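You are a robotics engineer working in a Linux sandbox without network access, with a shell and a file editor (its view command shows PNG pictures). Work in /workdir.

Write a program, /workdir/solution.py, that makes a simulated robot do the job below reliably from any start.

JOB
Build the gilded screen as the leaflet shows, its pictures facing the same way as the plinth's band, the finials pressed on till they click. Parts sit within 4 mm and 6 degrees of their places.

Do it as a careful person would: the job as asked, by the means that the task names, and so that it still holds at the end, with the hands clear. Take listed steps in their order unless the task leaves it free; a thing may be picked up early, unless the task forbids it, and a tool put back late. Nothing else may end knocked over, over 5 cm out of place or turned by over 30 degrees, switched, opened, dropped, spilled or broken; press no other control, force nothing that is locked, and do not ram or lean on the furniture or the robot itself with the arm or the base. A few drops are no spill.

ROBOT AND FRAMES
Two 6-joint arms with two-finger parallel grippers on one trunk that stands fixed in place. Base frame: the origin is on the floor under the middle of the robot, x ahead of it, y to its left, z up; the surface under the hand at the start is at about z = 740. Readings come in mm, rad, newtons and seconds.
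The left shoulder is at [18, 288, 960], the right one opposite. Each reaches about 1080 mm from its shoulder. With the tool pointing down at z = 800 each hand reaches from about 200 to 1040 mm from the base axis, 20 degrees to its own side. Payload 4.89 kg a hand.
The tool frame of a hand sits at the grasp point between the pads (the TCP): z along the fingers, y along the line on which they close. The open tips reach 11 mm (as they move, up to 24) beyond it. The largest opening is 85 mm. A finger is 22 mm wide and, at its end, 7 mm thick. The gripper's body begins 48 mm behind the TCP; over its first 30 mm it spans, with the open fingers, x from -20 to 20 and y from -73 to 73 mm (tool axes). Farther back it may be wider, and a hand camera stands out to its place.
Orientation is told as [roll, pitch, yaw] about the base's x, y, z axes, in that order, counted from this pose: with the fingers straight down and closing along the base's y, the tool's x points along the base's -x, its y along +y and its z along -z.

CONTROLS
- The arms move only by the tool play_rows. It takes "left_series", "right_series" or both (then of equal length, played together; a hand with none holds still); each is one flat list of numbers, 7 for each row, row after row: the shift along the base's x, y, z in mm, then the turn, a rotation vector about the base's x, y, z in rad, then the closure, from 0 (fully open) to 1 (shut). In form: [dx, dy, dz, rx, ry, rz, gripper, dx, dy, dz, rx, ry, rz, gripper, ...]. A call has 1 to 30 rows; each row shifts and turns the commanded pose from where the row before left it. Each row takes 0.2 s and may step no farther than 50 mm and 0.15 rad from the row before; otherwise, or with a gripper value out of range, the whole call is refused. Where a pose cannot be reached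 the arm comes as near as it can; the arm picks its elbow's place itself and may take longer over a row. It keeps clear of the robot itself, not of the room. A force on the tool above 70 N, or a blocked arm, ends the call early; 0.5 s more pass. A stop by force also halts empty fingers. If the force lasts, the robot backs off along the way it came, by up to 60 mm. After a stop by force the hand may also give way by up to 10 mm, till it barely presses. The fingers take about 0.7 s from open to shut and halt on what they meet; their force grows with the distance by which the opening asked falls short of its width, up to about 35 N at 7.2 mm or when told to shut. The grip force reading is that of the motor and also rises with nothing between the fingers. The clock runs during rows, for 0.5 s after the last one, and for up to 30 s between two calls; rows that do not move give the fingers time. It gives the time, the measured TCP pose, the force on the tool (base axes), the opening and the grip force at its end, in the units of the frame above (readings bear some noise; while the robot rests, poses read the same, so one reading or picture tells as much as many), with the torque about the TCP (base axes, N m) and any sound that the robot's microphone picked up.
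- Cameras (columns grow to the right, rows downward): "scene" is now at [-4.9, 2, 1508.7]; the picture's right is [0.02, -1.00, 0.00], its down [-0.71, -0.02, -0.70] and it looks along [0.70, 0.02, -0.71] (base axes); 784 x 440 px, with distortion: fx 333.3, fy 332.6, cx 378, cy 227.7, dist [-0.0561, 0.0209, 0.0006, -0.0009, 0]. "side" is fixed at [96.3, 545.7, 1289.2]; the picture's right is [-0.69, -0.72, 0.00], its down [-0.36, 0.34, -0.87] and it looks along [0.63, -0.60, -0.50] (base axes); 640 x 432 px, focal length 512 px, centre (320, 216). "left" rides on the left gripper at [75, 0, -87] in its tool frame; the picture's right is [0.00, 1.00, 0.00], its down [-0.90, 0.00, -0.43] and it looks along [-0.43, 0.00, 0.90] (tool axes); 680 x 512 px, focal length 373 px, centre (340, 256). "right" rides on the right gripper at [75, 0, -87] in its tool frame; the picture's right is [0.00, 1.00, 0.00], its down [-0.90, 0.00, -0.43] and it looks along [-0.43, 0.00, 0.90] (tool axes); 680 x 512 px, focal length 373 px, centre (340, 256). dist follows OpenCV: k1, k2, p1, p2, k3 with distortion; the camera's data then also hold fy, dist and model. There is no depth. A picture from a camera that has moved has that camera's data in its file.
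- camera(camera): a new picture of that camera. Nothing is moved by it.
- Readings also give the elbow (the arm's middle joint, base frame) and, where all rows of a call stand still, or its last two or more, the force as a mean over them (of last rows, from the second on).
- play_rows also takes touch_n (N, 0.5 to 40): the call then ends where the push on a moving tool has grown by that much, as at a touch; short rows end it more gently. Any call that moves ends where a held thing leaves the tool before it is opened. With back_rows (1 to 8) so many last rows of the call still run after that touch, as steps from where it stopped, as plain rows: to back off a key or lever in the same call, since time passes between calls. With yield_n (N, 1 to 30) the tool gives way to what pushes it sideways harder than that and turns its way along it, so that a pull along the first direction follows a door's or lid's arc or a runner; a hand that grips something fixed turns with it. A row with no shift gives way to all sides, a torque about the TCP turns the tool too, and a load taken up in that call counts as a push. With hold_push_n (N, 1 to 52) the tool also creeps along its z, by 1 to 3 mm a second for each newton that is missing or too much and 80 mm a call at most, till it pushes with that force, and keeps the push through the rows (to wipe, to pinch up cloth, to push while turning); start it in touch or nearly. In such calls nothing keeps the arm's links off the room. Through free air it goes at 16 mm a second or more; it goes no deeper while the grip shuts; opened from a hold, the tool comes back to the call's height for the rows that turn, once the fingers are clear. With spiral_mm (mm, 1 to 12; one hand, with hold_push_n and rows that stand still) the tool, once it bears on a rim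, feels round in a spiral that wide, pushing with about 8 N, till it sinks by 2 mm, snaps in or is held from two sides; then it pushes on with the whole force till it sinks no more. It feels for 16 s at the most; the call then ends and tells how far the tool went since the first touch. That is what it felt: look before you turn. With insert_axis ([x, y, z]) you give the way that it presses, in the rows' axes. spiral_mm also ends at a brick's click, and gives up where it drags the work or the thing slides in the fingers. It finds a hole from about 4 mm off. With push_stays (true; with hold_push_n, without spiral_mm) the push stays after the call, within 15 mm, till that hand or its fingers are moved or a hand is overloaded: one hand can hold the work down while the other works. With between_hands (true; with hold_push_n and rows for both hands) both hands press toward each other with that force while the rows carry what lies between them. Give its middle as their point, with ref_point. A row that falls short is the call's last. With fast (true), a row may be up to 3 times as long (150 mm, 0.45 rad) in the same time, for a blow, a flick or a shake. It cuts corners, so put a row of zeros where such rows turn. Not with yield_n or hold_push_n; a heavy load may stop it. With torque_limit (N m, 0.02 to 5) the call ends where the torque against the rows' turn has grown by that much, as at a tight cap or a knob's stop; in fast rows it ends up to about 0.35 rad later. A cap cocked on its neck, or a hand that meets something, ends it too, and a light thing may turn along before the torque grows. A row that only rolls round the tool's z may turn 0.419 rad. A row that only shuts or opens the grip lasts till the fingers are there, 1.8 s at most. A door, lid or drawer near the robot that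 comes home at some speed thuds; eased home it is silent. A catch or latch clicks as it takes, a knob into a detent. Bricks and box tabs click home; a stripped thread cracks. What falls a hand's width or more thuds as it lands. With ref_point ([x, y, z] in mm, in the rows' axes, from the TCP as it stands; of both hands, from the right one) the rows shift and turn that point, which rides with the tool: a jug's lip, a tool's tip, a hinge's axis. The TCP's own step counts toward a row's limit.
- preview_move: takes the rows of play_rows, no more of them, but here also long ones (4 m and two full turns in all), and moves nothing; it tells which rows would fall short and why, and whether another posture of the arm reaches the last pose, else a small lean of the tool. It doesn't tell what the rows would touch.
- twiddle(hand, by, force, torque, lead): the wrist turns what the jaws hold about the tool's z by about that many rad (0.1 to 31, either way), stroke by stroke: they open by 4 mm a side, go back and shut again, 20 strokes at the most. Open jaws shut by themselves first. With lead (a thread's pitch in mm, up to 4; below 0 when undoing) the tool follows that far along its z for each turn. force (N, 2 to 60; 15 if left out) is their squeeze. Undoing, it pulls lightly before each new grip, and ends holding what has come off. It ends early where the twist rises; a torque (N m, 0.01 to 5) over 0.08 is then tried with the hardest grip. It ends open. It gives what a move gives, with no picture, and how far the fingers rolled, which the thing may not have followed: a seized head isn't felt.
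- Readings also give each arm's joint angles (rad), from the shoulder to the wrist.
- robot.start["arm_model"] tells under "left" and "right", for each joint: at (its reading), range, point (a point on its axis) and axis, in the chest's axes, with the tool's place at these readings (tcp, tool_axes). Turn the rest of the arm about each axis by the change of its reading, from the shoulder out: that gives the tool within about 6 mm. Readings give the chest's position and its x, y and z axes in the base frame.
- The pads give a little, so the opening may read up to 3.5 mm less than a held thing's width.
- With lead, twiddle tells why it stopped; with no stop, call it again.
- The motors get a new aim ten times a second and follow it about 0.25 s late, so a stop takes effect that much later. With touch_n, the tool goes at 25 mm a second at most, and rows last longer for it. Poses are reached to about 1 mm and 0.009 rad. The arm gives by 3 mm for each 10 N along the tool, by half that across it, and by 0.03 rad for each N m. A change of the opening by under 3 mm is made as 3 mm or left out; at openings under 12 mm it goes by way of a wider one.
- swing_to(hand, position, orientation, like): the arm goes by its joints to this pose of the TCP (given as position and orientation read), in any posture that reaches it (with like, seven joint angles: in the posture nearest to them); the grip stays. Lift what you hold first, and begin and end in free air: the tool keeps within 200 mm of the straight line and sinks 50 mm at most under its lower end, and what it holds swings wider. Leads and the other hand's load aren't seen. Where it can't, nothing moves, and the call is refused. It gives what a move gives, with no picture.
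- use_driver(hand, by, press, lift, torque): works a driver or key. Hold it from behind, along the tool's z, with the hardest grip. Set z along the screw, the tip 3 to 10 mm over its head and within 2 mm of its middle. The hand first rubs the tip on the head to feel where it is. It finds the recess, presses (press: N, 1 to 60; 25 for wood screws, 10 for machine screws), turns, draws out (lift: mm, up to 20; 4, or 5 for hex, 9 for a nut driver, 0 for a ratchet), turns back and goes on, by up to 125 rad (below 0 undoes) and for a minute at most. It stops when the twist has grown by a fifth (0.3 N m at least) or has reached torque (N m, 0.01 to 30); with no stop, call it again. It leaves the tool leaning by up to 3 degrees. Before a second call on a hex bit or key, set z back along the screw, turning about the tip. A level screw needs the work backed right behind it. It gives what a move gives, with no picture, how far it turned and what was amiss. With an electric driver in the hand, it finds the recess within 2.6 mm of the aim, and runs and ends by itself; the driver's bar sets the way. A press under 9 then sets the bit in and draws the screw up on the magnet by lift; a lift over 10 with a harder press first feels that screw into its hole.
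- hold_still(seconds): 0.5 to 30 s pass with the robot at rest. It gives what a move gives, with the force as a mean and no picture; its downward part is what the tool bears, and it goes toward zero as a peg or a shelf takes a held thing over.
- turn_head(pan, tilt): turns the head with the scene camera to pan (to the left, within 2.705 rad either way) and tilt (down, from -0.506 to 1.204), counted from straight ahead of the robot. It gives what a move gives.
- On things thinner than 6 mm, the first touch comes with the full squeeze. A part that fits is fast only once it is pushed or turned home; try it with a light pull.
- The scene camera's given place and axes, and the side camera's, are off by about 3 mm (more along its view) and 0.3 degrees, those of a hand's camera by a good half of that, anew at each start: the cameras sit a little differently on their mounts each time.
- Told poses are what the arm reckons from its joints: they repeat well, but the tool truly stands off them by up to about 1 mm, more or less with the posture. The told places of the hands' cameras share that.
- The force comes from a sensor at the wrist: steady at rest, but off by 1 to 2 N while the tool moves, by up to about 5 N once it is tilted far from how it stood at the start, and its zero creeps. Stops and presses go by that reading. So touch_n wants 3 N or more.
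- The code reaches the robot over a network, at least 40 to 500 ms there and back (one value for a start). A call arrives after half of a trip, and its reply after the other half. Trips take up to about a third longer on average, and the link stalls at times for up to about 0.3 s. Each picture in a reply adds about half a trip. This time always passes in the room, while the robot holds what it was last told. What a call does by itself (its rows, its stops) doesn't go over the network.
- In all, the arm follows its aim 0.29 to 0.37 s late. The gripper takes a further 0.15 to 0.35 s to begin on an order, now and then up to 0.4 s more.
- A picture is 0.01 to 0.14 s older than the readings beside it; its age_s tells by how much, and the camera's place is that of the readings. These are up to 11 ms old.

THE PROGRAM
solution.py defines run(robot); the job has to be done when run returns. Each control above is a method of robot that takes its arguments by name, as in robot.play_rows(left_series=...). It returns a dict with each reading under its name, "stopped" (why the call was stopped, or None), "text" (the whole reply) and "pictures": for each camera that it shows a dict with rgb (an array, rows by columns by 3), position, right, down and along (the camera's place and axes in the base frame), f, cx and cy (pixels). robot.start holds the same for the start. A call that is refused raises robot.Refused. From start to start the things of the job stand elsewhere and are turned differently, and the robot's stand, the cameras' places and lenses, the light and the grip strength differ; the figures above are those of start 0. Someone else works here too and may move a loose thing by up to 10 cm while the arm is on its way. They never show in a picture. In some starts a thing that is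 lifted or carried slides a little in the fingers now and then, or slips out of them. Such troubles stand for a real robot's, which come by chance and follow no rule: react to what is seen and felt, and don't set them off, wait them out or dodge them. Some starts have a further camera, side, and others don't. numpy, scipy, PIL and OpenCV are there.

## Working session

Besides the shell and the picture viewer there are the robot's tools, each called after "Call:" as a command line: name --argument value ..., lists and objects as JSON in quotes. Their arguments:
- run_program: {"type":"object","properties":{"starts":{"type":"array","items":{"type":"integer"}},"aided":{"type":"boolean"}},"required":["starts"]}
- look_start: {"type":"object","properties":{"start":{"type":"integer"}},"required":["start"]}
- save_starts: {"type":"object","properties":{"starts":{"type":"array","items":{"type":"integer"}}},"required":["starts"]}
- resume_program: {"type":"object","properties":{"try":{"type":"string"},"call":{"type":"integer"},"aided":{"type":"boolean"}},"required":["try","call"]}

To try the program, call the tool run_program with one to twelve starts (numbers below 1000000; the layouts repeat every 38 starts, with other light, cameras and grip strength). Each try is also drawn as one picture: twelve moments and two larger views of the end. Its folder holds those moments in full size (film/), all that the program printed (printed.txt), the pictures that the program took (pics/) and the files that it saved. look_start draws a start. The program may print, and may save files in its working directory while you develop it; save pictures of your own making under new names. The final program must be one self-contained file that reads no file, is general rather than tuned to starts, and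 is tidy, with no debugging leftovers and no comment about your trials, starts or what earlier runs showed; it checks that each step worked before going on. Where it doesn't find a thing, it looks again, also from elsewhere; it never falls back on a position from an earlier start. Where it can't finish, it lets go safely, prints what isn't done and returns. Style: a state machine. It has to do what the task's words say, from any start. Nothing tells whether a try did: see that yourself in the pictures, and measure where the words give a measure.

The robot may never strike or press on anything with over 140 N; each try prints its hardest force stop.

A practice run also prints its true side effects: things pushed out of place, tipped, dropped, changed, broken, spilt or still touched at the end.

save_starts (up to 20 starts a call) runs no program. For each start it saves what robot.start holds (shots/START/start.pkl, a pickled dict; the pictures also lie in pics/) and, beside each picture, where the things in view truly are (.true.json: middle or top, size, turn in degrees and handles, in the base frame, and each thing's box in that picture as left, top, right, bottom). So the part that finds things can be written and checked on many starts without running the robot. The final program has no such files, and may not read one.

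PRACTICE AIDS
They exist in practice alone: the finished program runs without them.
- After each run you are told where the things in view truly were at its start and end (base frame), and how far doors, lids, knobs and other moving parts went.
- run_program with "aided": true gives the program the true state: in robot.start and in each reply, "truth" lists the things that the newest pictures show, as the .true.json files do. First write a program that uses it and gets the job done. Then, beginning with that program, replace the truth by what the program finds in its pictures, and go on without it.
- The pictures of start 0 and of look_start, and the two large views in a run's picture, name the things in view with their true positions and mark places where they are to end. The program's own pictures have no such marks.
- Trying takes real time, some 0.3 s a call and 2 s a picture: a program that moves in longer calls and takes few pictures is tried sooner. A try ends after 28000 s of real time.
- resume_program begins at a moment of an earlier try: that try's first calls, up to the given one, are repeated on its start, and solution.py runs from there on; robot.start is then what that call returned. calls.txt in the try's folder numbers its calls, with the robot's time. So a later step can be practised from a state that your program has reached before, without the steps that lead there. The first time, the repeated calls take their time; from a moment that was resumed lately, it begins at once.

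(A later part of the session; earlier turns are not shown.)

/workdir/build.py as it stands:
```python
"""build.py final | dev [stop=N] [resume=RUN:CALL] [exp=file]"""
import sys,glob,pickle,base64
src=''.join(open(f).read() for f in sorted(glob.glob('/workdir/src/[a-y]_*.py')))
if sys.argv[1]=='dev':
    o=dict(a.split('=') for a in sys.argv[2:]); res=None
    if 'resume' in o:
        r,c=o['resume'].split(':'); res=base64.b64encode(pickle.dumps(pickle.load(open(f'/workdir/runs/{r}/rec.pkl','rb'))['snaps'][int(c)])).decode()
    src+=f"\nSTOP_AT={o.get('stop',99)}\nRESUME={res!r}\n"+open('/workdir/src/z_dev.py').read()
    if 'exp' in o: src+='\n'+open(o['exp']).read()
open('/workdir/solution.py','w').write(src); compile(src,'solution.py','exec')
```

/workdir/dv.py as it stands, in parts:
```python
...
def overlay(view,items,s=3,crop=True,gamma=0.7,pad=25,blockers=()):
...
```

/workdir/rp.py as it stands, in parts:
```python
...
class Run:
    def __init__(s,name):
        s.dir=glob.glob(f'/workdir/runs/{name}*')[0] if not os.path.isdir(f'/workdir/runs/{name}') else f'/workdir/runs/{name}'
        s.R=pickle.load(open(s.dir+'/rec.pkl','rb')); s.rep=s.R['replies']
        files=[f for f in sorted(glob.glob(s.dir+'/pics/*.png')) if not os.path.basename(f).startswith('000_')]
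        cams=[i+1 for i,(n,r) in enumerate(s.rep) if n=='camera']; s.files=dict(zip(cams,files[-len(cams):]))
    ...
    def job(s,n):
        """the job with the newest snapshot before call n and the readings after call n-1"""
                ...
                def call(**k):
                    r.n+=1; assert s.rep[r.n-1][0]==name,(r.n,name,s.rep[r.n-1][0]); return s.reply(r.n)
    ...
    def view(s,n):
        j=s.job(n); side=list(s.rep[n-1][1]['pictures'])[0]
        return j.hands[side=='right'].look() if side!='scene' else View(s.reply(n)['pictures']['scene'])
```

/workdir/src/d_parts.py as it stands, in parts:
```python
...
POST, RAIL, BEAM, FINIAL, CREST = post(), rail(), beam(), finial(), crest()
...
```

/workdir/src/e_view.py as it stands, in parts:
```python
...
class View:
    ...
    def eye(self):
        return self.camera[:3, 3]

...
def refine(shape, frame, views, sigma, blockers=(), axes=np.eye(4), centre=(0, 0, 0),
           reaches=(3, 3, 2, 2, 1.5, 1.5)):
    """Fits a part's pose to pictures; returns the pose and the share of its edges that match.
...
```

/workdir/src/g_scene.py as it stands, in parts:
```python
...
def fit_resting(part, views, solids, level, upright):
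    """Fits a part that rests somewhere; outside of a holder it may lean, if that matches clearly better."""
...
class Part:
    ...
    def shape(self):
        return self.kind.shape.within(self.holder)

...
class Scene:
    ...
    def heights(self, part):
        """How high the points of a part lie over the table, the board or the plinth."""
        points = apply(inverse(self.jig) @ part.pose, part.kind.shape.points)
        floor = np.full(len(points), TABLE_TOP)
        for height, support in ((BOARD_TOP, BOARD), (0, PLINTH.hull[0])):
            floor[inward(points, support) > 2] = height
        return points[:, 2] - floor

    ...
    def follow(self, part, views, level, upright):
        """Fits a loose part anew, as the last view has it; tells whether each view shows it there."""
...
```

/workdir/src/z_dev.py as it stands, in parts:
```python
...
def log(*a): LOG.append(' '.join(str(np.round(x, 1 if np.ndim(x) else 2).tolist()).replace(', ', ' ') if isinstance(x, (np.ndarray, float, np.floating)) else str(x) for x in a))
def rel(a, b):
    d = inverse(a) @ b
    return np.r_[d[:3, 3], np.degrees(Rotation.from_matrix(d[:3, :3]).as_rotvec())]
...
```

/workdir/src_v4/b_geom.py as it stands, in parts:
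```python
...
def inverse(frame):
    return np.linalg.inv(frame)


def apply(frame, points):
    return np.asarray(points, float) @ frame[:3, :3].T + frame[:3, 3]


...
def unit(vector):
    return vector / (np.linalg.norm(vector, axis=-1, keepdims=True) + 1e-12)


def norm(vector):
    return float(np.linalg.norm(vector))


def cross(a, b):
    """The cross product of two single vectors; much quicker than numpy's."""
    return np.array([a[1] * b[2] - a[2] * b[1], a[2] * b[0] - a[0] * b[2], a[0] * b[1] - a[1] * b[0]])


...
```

```bash
cd /workdir && cat > t62.py <<'E'
"""t62.py RUN:call[:zoom] ... : crops of pictures round the part of the last plan, with its outline as in the snapshot"""
from rp import *
ims=[]
for a in sys.argv[1:]:
    name,n,*z=a.split(':'); r=Run(name); n=int(n); v=r.view(n); j=r.job(n)
    L=open(r.dir+'/log.txt').read().split('\n'); i=[i for i,l in enumerate(L) if l.startswith('   #%d '%n)][0]
    pl=[l for l in L[:i] if l.startswith('  plan')][-1]; c=np.array(pl.split('from [')[1].split(']')[0].split(),float)
    p=min(j.scene.parts,key=lambda p:norm(apply(inverse(j.scene.jig),p.centre)-c))
    im=overlay(v,[(p.shape,p.pose)],s=3,pad=int(z[0]) if z else 70)
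    sc=min(400/im.shape[0],500/im.shape[1]); im=cv2.resize(im,None,fx=sc,fy=sc); ims.append(np.pad(im,((0,400-im.shape[0]),(0,500-im.shape[1]),(0,0))))
ims+=[0*ims[0]]*(-len(ims)%3)
cv2.imwrite('v/o.png',np.vstack([np.hstack(ims[i:i+3]) for i in range(0,len(ims),3)]))
E
grep -B8 "follow rail False q 0.1\|follow rail True q 0.52 \[-4.2" runs/018_start23/log.txt | grep camera; grep -B8 "follow finial False q 0.15" runs/018_start27/log.txt | cut -c1-150; grep -A22 "follow rail True q 0.52 \[-4.2" runs/018_start23/log.txt | cut -c1-170
```

```text
   #304 camera {'camera': 'left'}
   #308 camera {'camera': 'left'}
   #396 camera {'camera': 'left'}
   #399 camera {'camera': 'left'}
   #414 camera {'camera': 'left'}
   #417 camera {'camera': 'left'}
   #1130 l 5 rows [1.0 0.0 -149.0]  -> [490.3 64.4 816.1] F [-1.5 -1.2 -3.0] w 85.2  
   #1131 camera {'camera': 'left'}
  paint 1.0
  follow finial True q 0.8 [0.1 -0.3 -0.7 -1.0 -0.8 0.1]
   #1132 l 2 rows [0.0 0.0 0.0]  -> [490.3 64.4 816.2] F [-1.7 -1.4 -3.2] w 43.2  
   #1133 l 11 rows [-6.0 -60.0 -1.0]  -> [484.1 4.5 815.3] F [-0.7 -0.4 -0.9] w 43.2  
   #1134 camera {'camera': 'left'}
  paint 0.5
  follow finial False q 0.15 [0.0 0.0 0.0 -0.0 -0.0 -0.0]
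  follow rail True q 0.52 [-4.2 3.4 2.7 1.1 3.2 0.9]
GRASP call 417 t 935.7 real 1242
   #418 l 2 rows [-1.0 -1.0 3.0]  -> [924.4 294.3 812.6] F [-0.4 0.9 -0.6] w 40.8  
   #419 l 13 rows [-1.0 -2.0 -35.0] {'touch_n': 5} -> [923.6 292.7 778.3] F [-0.1 1.1 -0.2] w 40.8  
   #420 l 2 rows [0.0 0.0 0.0]  -> [923.6 292.7 778.4] F [-0.1 0.9 0.3] w 18.0  
   #421 l 7 rows [0.0 0.0 40.0]  -> [923.4 292.6 817.9] F [-0.6 0.9 -0.7] w 18.0  
CARRY call 421 t 944.5 real 1249
   #422 l 7 rows [-156.0 0.0 156.0]  -> [766.9 292.3 974.0] F [-0.5 1.2 -0.1] w 18.0  
   #423 l 12 rows [-2.0 -398.0 23.0]  -> [764.7 -106.0 997.3] F [-0.3 1.1 0.1] w 18.0  
   #424 l 3 rows [0.0 0.0 -41.0]  -> [765.0 -105.7 955.9] F [-0.3 0.2 0.7] w 18.0  
   #425 r 20 rows [232.0 444.0 -154.0]  -> [671.7 -145.5 946.5] F [0.1 0.4 1.3] w 85.2  
ALIGN call 425 t 958.0 real 1265
   #426 camera {'camera': 'left'}
   #427 camera {'camera': 'right'}
  measure 2 q 0.6 off [1.5 -3.6 100.8 -2.1 0.1 -0.7] moved [-1.3 -4.8 -0.6 -2.0 0.0 -0.1] anchor [-0.3 0.1] jig [762.6 -96.4 782.4 -0.0] 1s
   #428 l 3 rows [-1.0 2.0 -7.0] {'touch_n': 8} -> [763.5 -104.3 949.2] F [-0.3 0.1 0.6] w 18.0  
   #429 l 2 rows [0.0 1.0 0.0] {'touch_n': 8} -> [763.4 -103.4 949.2] F [-0.3 0.4 0.1] w 18.0  
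   #430 camera {'camera': 'left'}
   #431 camera {'camera': 'right'}
  measure 2 q 0.63 off [0.2 0.6 94.2 0.7 -0.2 -0.3] moved [-0.1 0.9 -0.9 0.4 -0.0 -0.1] anchor [-0.3 0.2] jig [762.2 -96.3 782.4 0.0] 1s
   #432 l 2 rows [0.0 0.0 0.0] {'touch_n': 8} -> [763.4 -103.3 949.4] F [-0.4 0.2 0.1] w 18.0  
INSERT call 432 t 964.4 real 1276
   #433 l 12 rows [0.0 0.0 -10.0] {'touch_n': 5} -> [763.7 -103.3 938.9] F [-0.4 0.2 0.8] w 18.0  
```

```bash
cd /workdir && export OMP_NUM_THREADS=1 && python t62.py 018_start23:304 018_start23:308 018_start23:399 018_start23:417 018_start27:1131 018_start27:1134
```

```text
(no output)
```

View /workdir/v/o.png

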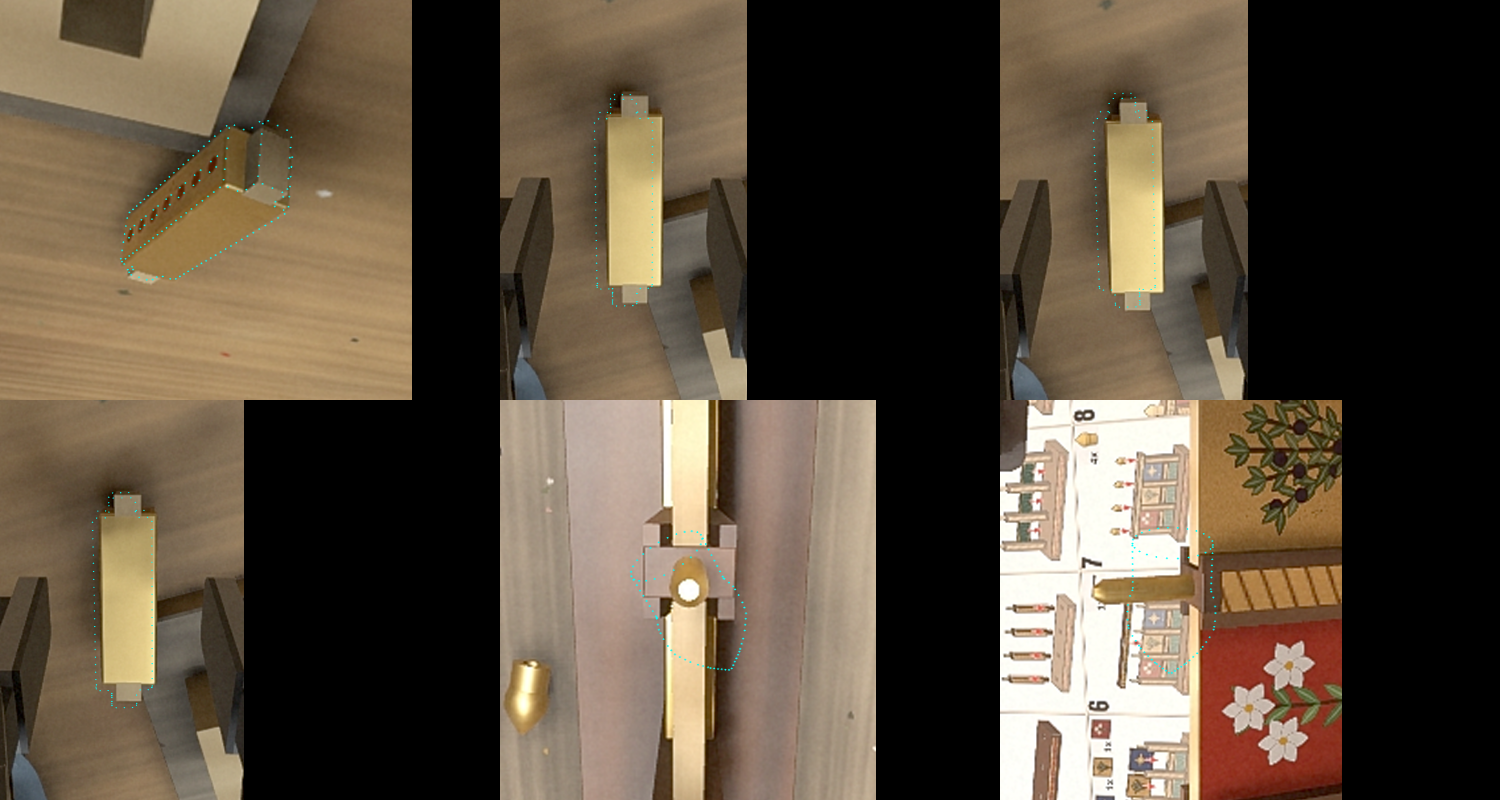

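```bash
cd /workdir && export OMP_NUM_THREADS=1 && ls runs/018_start27/pics | grep -c png; grep -c " camera " runs/018_start27/log.txt; ls runs/018_start27/pics | grep png | sed -n '1,3p;150,153p'; ls runs/018_start27/pics | tail -4; cat > t63.py <<'E'
from rp import *
import rp as RP
r=Run('018_start23'); j=r.job(304); s=j.scene
p=[p for p in s.parts if p.kind is RAIL and apply(inverse(s.jig),p.centre)[1]>380][0]
v1,v2=r.view(304),r.view(308)
show=lambda f:(apply(inverse(s.jig)@f,RAIL.centre).round(1),np.degrees(Rotation.from_matrix((inverse(s.jig)@f)[:3,:3]).as_euler('xyz')).round(1))
print(show(p.pose)); print(s.follow(p,[v1],3,1.2),show(p.pose),p.quality)
f0=p.pose
for sc in (1.2,3,6):
  for up in (1.2,3,6):
    f,q=fit_resting(p,[v1,v2],[],sc,up); print(sc,up,show(f),round(q,2),[round(refine(p.shape,f,[v],[.7]*3+[1e-3]*3,reaches=(3,2,1.5))[1],2) for v in (v1,v2)])
print(s.heights(p).min())
ims=[]
for v in (v1,v2):
  for F in (f0,f):
    im=overlay(v,[(p.shape,F)],s=4,pad=20); sc=min(400/im.shape[0],400/im.shape[1]); im=cv2.resize(im,None,fx=sc,fy=sc); ims.append(np.pad(im,((0,400-im.shape[0]),(0,400-im.shape[1]),(0,0))))
cv2.imwrite('v/o.png',np.hstack(ims))
E
python t63.py
```

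```text
462
458
000_left.png
000_right.png
000_scene.png
1263_right.png
1265_right.png
1267_right.png
1269_right.png
990_left.json
990_left.png
993_left.json
993_left.png
(array([143.2, 393.8, -24.7]), array([15.5,  2.1, 74.9]))
True (array([145.5, 394.1, -26. ]), array([13.6,  3.5, 74.6])) 0.6877086125151131
1.2 1.2 (array([145.8, 394.2, -26.3]), array([13.5,  3.7, 74.6])) 0.5 [np.float64(0.69), np.float64(0.13)]
1.2 3 (array([145.8, 394.2, -26.4]), array([13.5,  3.7, 74.6])) 0.5 [np.float64(0.69), np.float64(0.13)]
1.2 6 (array([145.8, 394.2, -26.3]), array([13.6,  3.7, 74.6])) 0.5 [np.float64(0.69), np.float64(0.13)]
3 1.2 (array([145.9, 394.2, -26.4]), array([13.5,  3.7, 74.5])) 0.5 [np.float64(0.7), np.float64(0.13)]
3 3 (array([145.8, 394.2, -26.4]), array([13.6,  3.7, 74.6])) 0.5 [np.float64(0.69), np.float64(0.13)]
3 6 (array([146. , 394.2, -26.5]), array([13.5,  3.8, 74.6])) 0.5 [np.float64(0.69), np.float64(0.13)]
6 1.2 (array([145.9, 394.2, -26.4]), array([13.5,  3.7, 74.6])) 0.5 [np.float64(0.69), np.float64(0.13)]
6 3 (array([146. , 394.2, -26.5]), array([13.5,  3.8, 74.6])) 0.5 [np.float64(0.69), np.float64(0.12)]
6 6 (array([145.9, 394.2, -26.4]), array([13.5,  3.7, 74.6])) 0.5 [np.float64(0.69), np.float64(0.13)]
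0.030686047054757637
```

View /workdir/v/o.png

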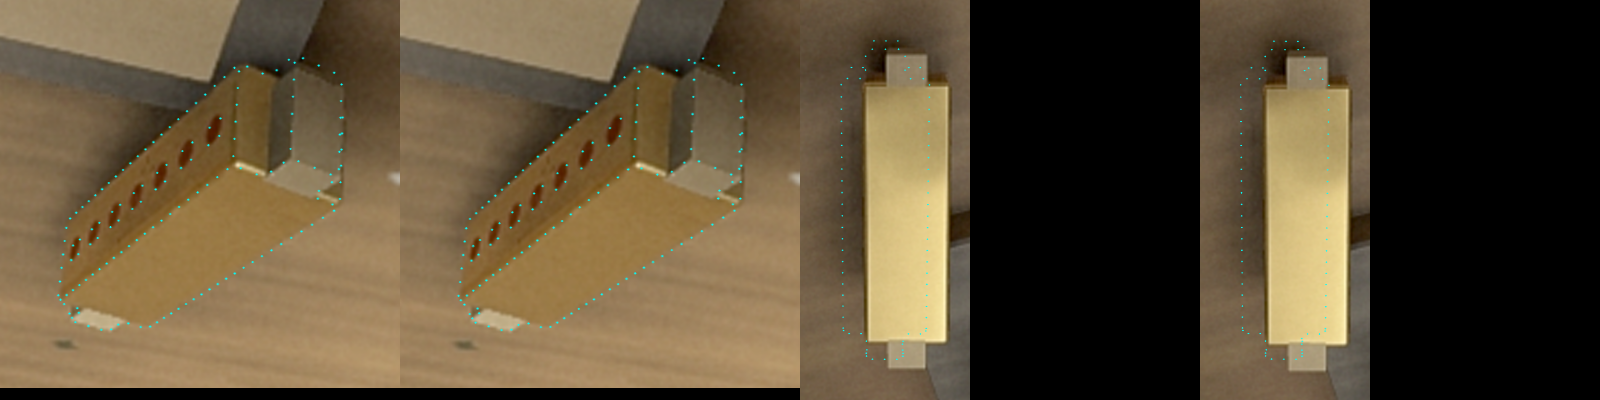

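```bash
cd /workdir && export OMP_NUM_THREADS=1 && sed -i "s|files=\[f for f in sorted(glob.glob(s.dir+'/pics/\*.png'))|files=[f for f in sorted(glob.glob(s.dir+'/pics/*.png'),key=lambda f:int(os.path.basename(f).split('_')[0]))|" rp.py && cat >> t63.py <<'E'
fa,qa=fit_resting(p,[v1],[],3,3); fb,qb=fit_resting(p,[v2],[],4,3)
print(show(fa),qa,show(fb),qb)
a,b=apply(fa,RAIL.centre),apply(fb,RAIL.centre); da,db=unit(a-v1.eye),unit(b-v2.eye); n=unit(np.cross(da,db)); print('ray miss',(a-b)@n,'dirs',da.round(2),db.round(2),norm(a-v1.eye),norm(b-v2.eye))
t=np.linalg.lstsq(np.c_[da,-db],b-a,rcond=None)[0]; print('along',t, apply(inverse(s.jig),a+t[0]*da))
print([rel(np.eye(4),h.correction).round(2) for h in j.hands])
E
python t63.py | tail -4; cat t57.py; python t57.py 018_start23; python t62.py 018_start27:1131 018_start27:1134
```

```text
(array([147.3, 394.5, -27.7]), array([13.1,  4. , 74.2])) 0.7038883437480806 (array([140.4, 390.1, -28.7]), array([23.6,  7.4, 76.1])) 0.8213053753838084
ray miss 3.599535730536201 dirs [ 0.71  0.2  -0.68] [-0.53  0.07 -0.84] 179.21425061622998 173.88742702543828
along [-6.3150643  -5.51494565] [142.85350048 393.21888762 -23.46574685]
[array([-0.11, -0.83,  0.35, -0.01, -0.1 , -0.18]), array([-0.05,  0.7 ,  3.12,  0.03,  0.04,  0.03])]
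from t24 import *
np.set_printoptions(precision=1,suppress=True,linewidth=200)
def go(name):
    r=Run(name); s=int(r.dir.split('start')[1])%38; first=min(r.R['snaps']); snap=r.R['snaps'][first]; T=truth(s); out=name
    crest=[t for t in T if t['name']=='sun crest'][0]['centre']; sc=Scene(pose((crest[0]+75,crest[1]+345,782)))
    for t in T:
        k=KN[NM.get(t['name'],t['name'])]; rest=k.rests[0]
        if rest.holder: sc.parts.append(Part(k,pose((*t['centre'][:2],752+rest.key_height+rest.frame[2,3])),rest.holder)); sc.holders+=placed(sc.parts[-1].pose,rest.holder)
    for i,side in enumerate(('left','right')):
        V=[r.view(n) for n in r.files if 6<n<=min(first,42) and list(r.rep[n-1][1]['pictures'])[0]==side]; C=snap['hands'][i][0]
        for v in V: v.camera=v.told@C
        B=[(PLINTH,sc.jig,sc.solids()[len(PLINTH.cores):])]+[(p.shape,p.pose,[x for x in sc.solids(p) if distance_to(p.centre[None],[x])[0]>0]) for p in sc.parts]
        terms=[(v,sh,bl,lambda x,v=v,f=f:inverse(v.told@C@nudge(x))@f) for v in V for sh,f,bl in B]
        x,m=adjust(terms,[3,3,3,.01,.01,.01],(8,6,5,4,3,3,2,2,1.5,1.5)); D=C@nudge(x)
        q0=adjust(terms,[1e-4]*6,(1.5,))[1]
        p=np.array([0,10,110.]); far=np.array([0,0,300.])
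        f=lambda M:np.r_[M[:3,3],np.degrees(Rotation.from_matrix(M[:3,:3]).as_rotvec())*10]
        out+=f"\n  {side[0]} n{len(V)} mine {f(C)} best {f(D)} q {q0[:,0].sum()/q0[:,1].sum():.2f}>{m[:,0].sum()/m[:,1].sum():.2f} mine-best at pads {apply(C,p)-apply(D,p)} far {apply(C,far)-apply(D,far)} raw far {far-apply(D,far)}"
    return out
from multiprocessing import Pool
cv2.setNumThreads(1)
for o in Pool(2).imap(go,sys.argv[1:]): print(o)
018_start23
  l n7 mine [-0.1 -0.8  0.3 -0.1 -1.  -1.8] best [-0.7 -1.7  1.3  1.5 -3.4 -3.3] q 0.31>0.67 mine-best at pads [ 1.1  1.1 -1. ] far [ 1.9  1.7 -1. ] raw far [ 2.5  2.4 -1.3]
  r n9 mine [-0.   0.7  3.1  0.3  0.4  0.3] best [-0.3  2.3  2.   3.9  2.   0.5] q 0.51>0.64 mine-best at pads [-0.  -0.9  1.1] far [-0.6  0.3  1.2] raw far [-0.7 -0.2 -1.9]
```

View /workdir/v/o.png

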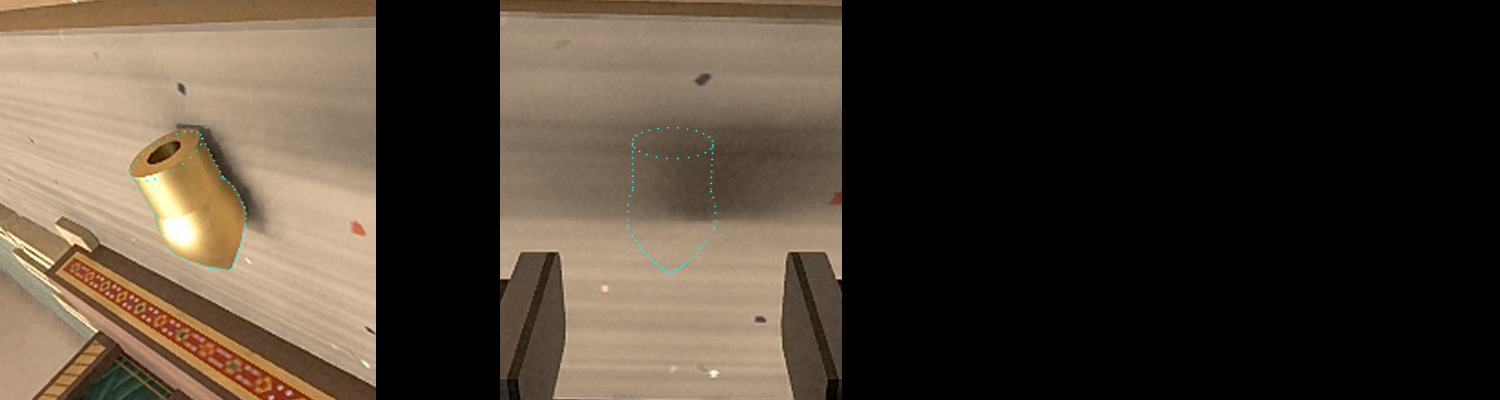

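```bash
cd /workdir && ls runs | grep -E "^01[4-8]" | tr '\n' ' '; python build.py dev stop=0
```

```text
014_start0 016_start1 016_start10 016_start2 016_start5 016_start6 016_start7 016_start8 016_start9 017_start11 017_start12 017_start14 017_start15 017_start16 017_start17 017_start18 017_start19 018_start21 018_start22 018_start23 018_start24 018_start26 018_start27 018_start58 018_start63 
```

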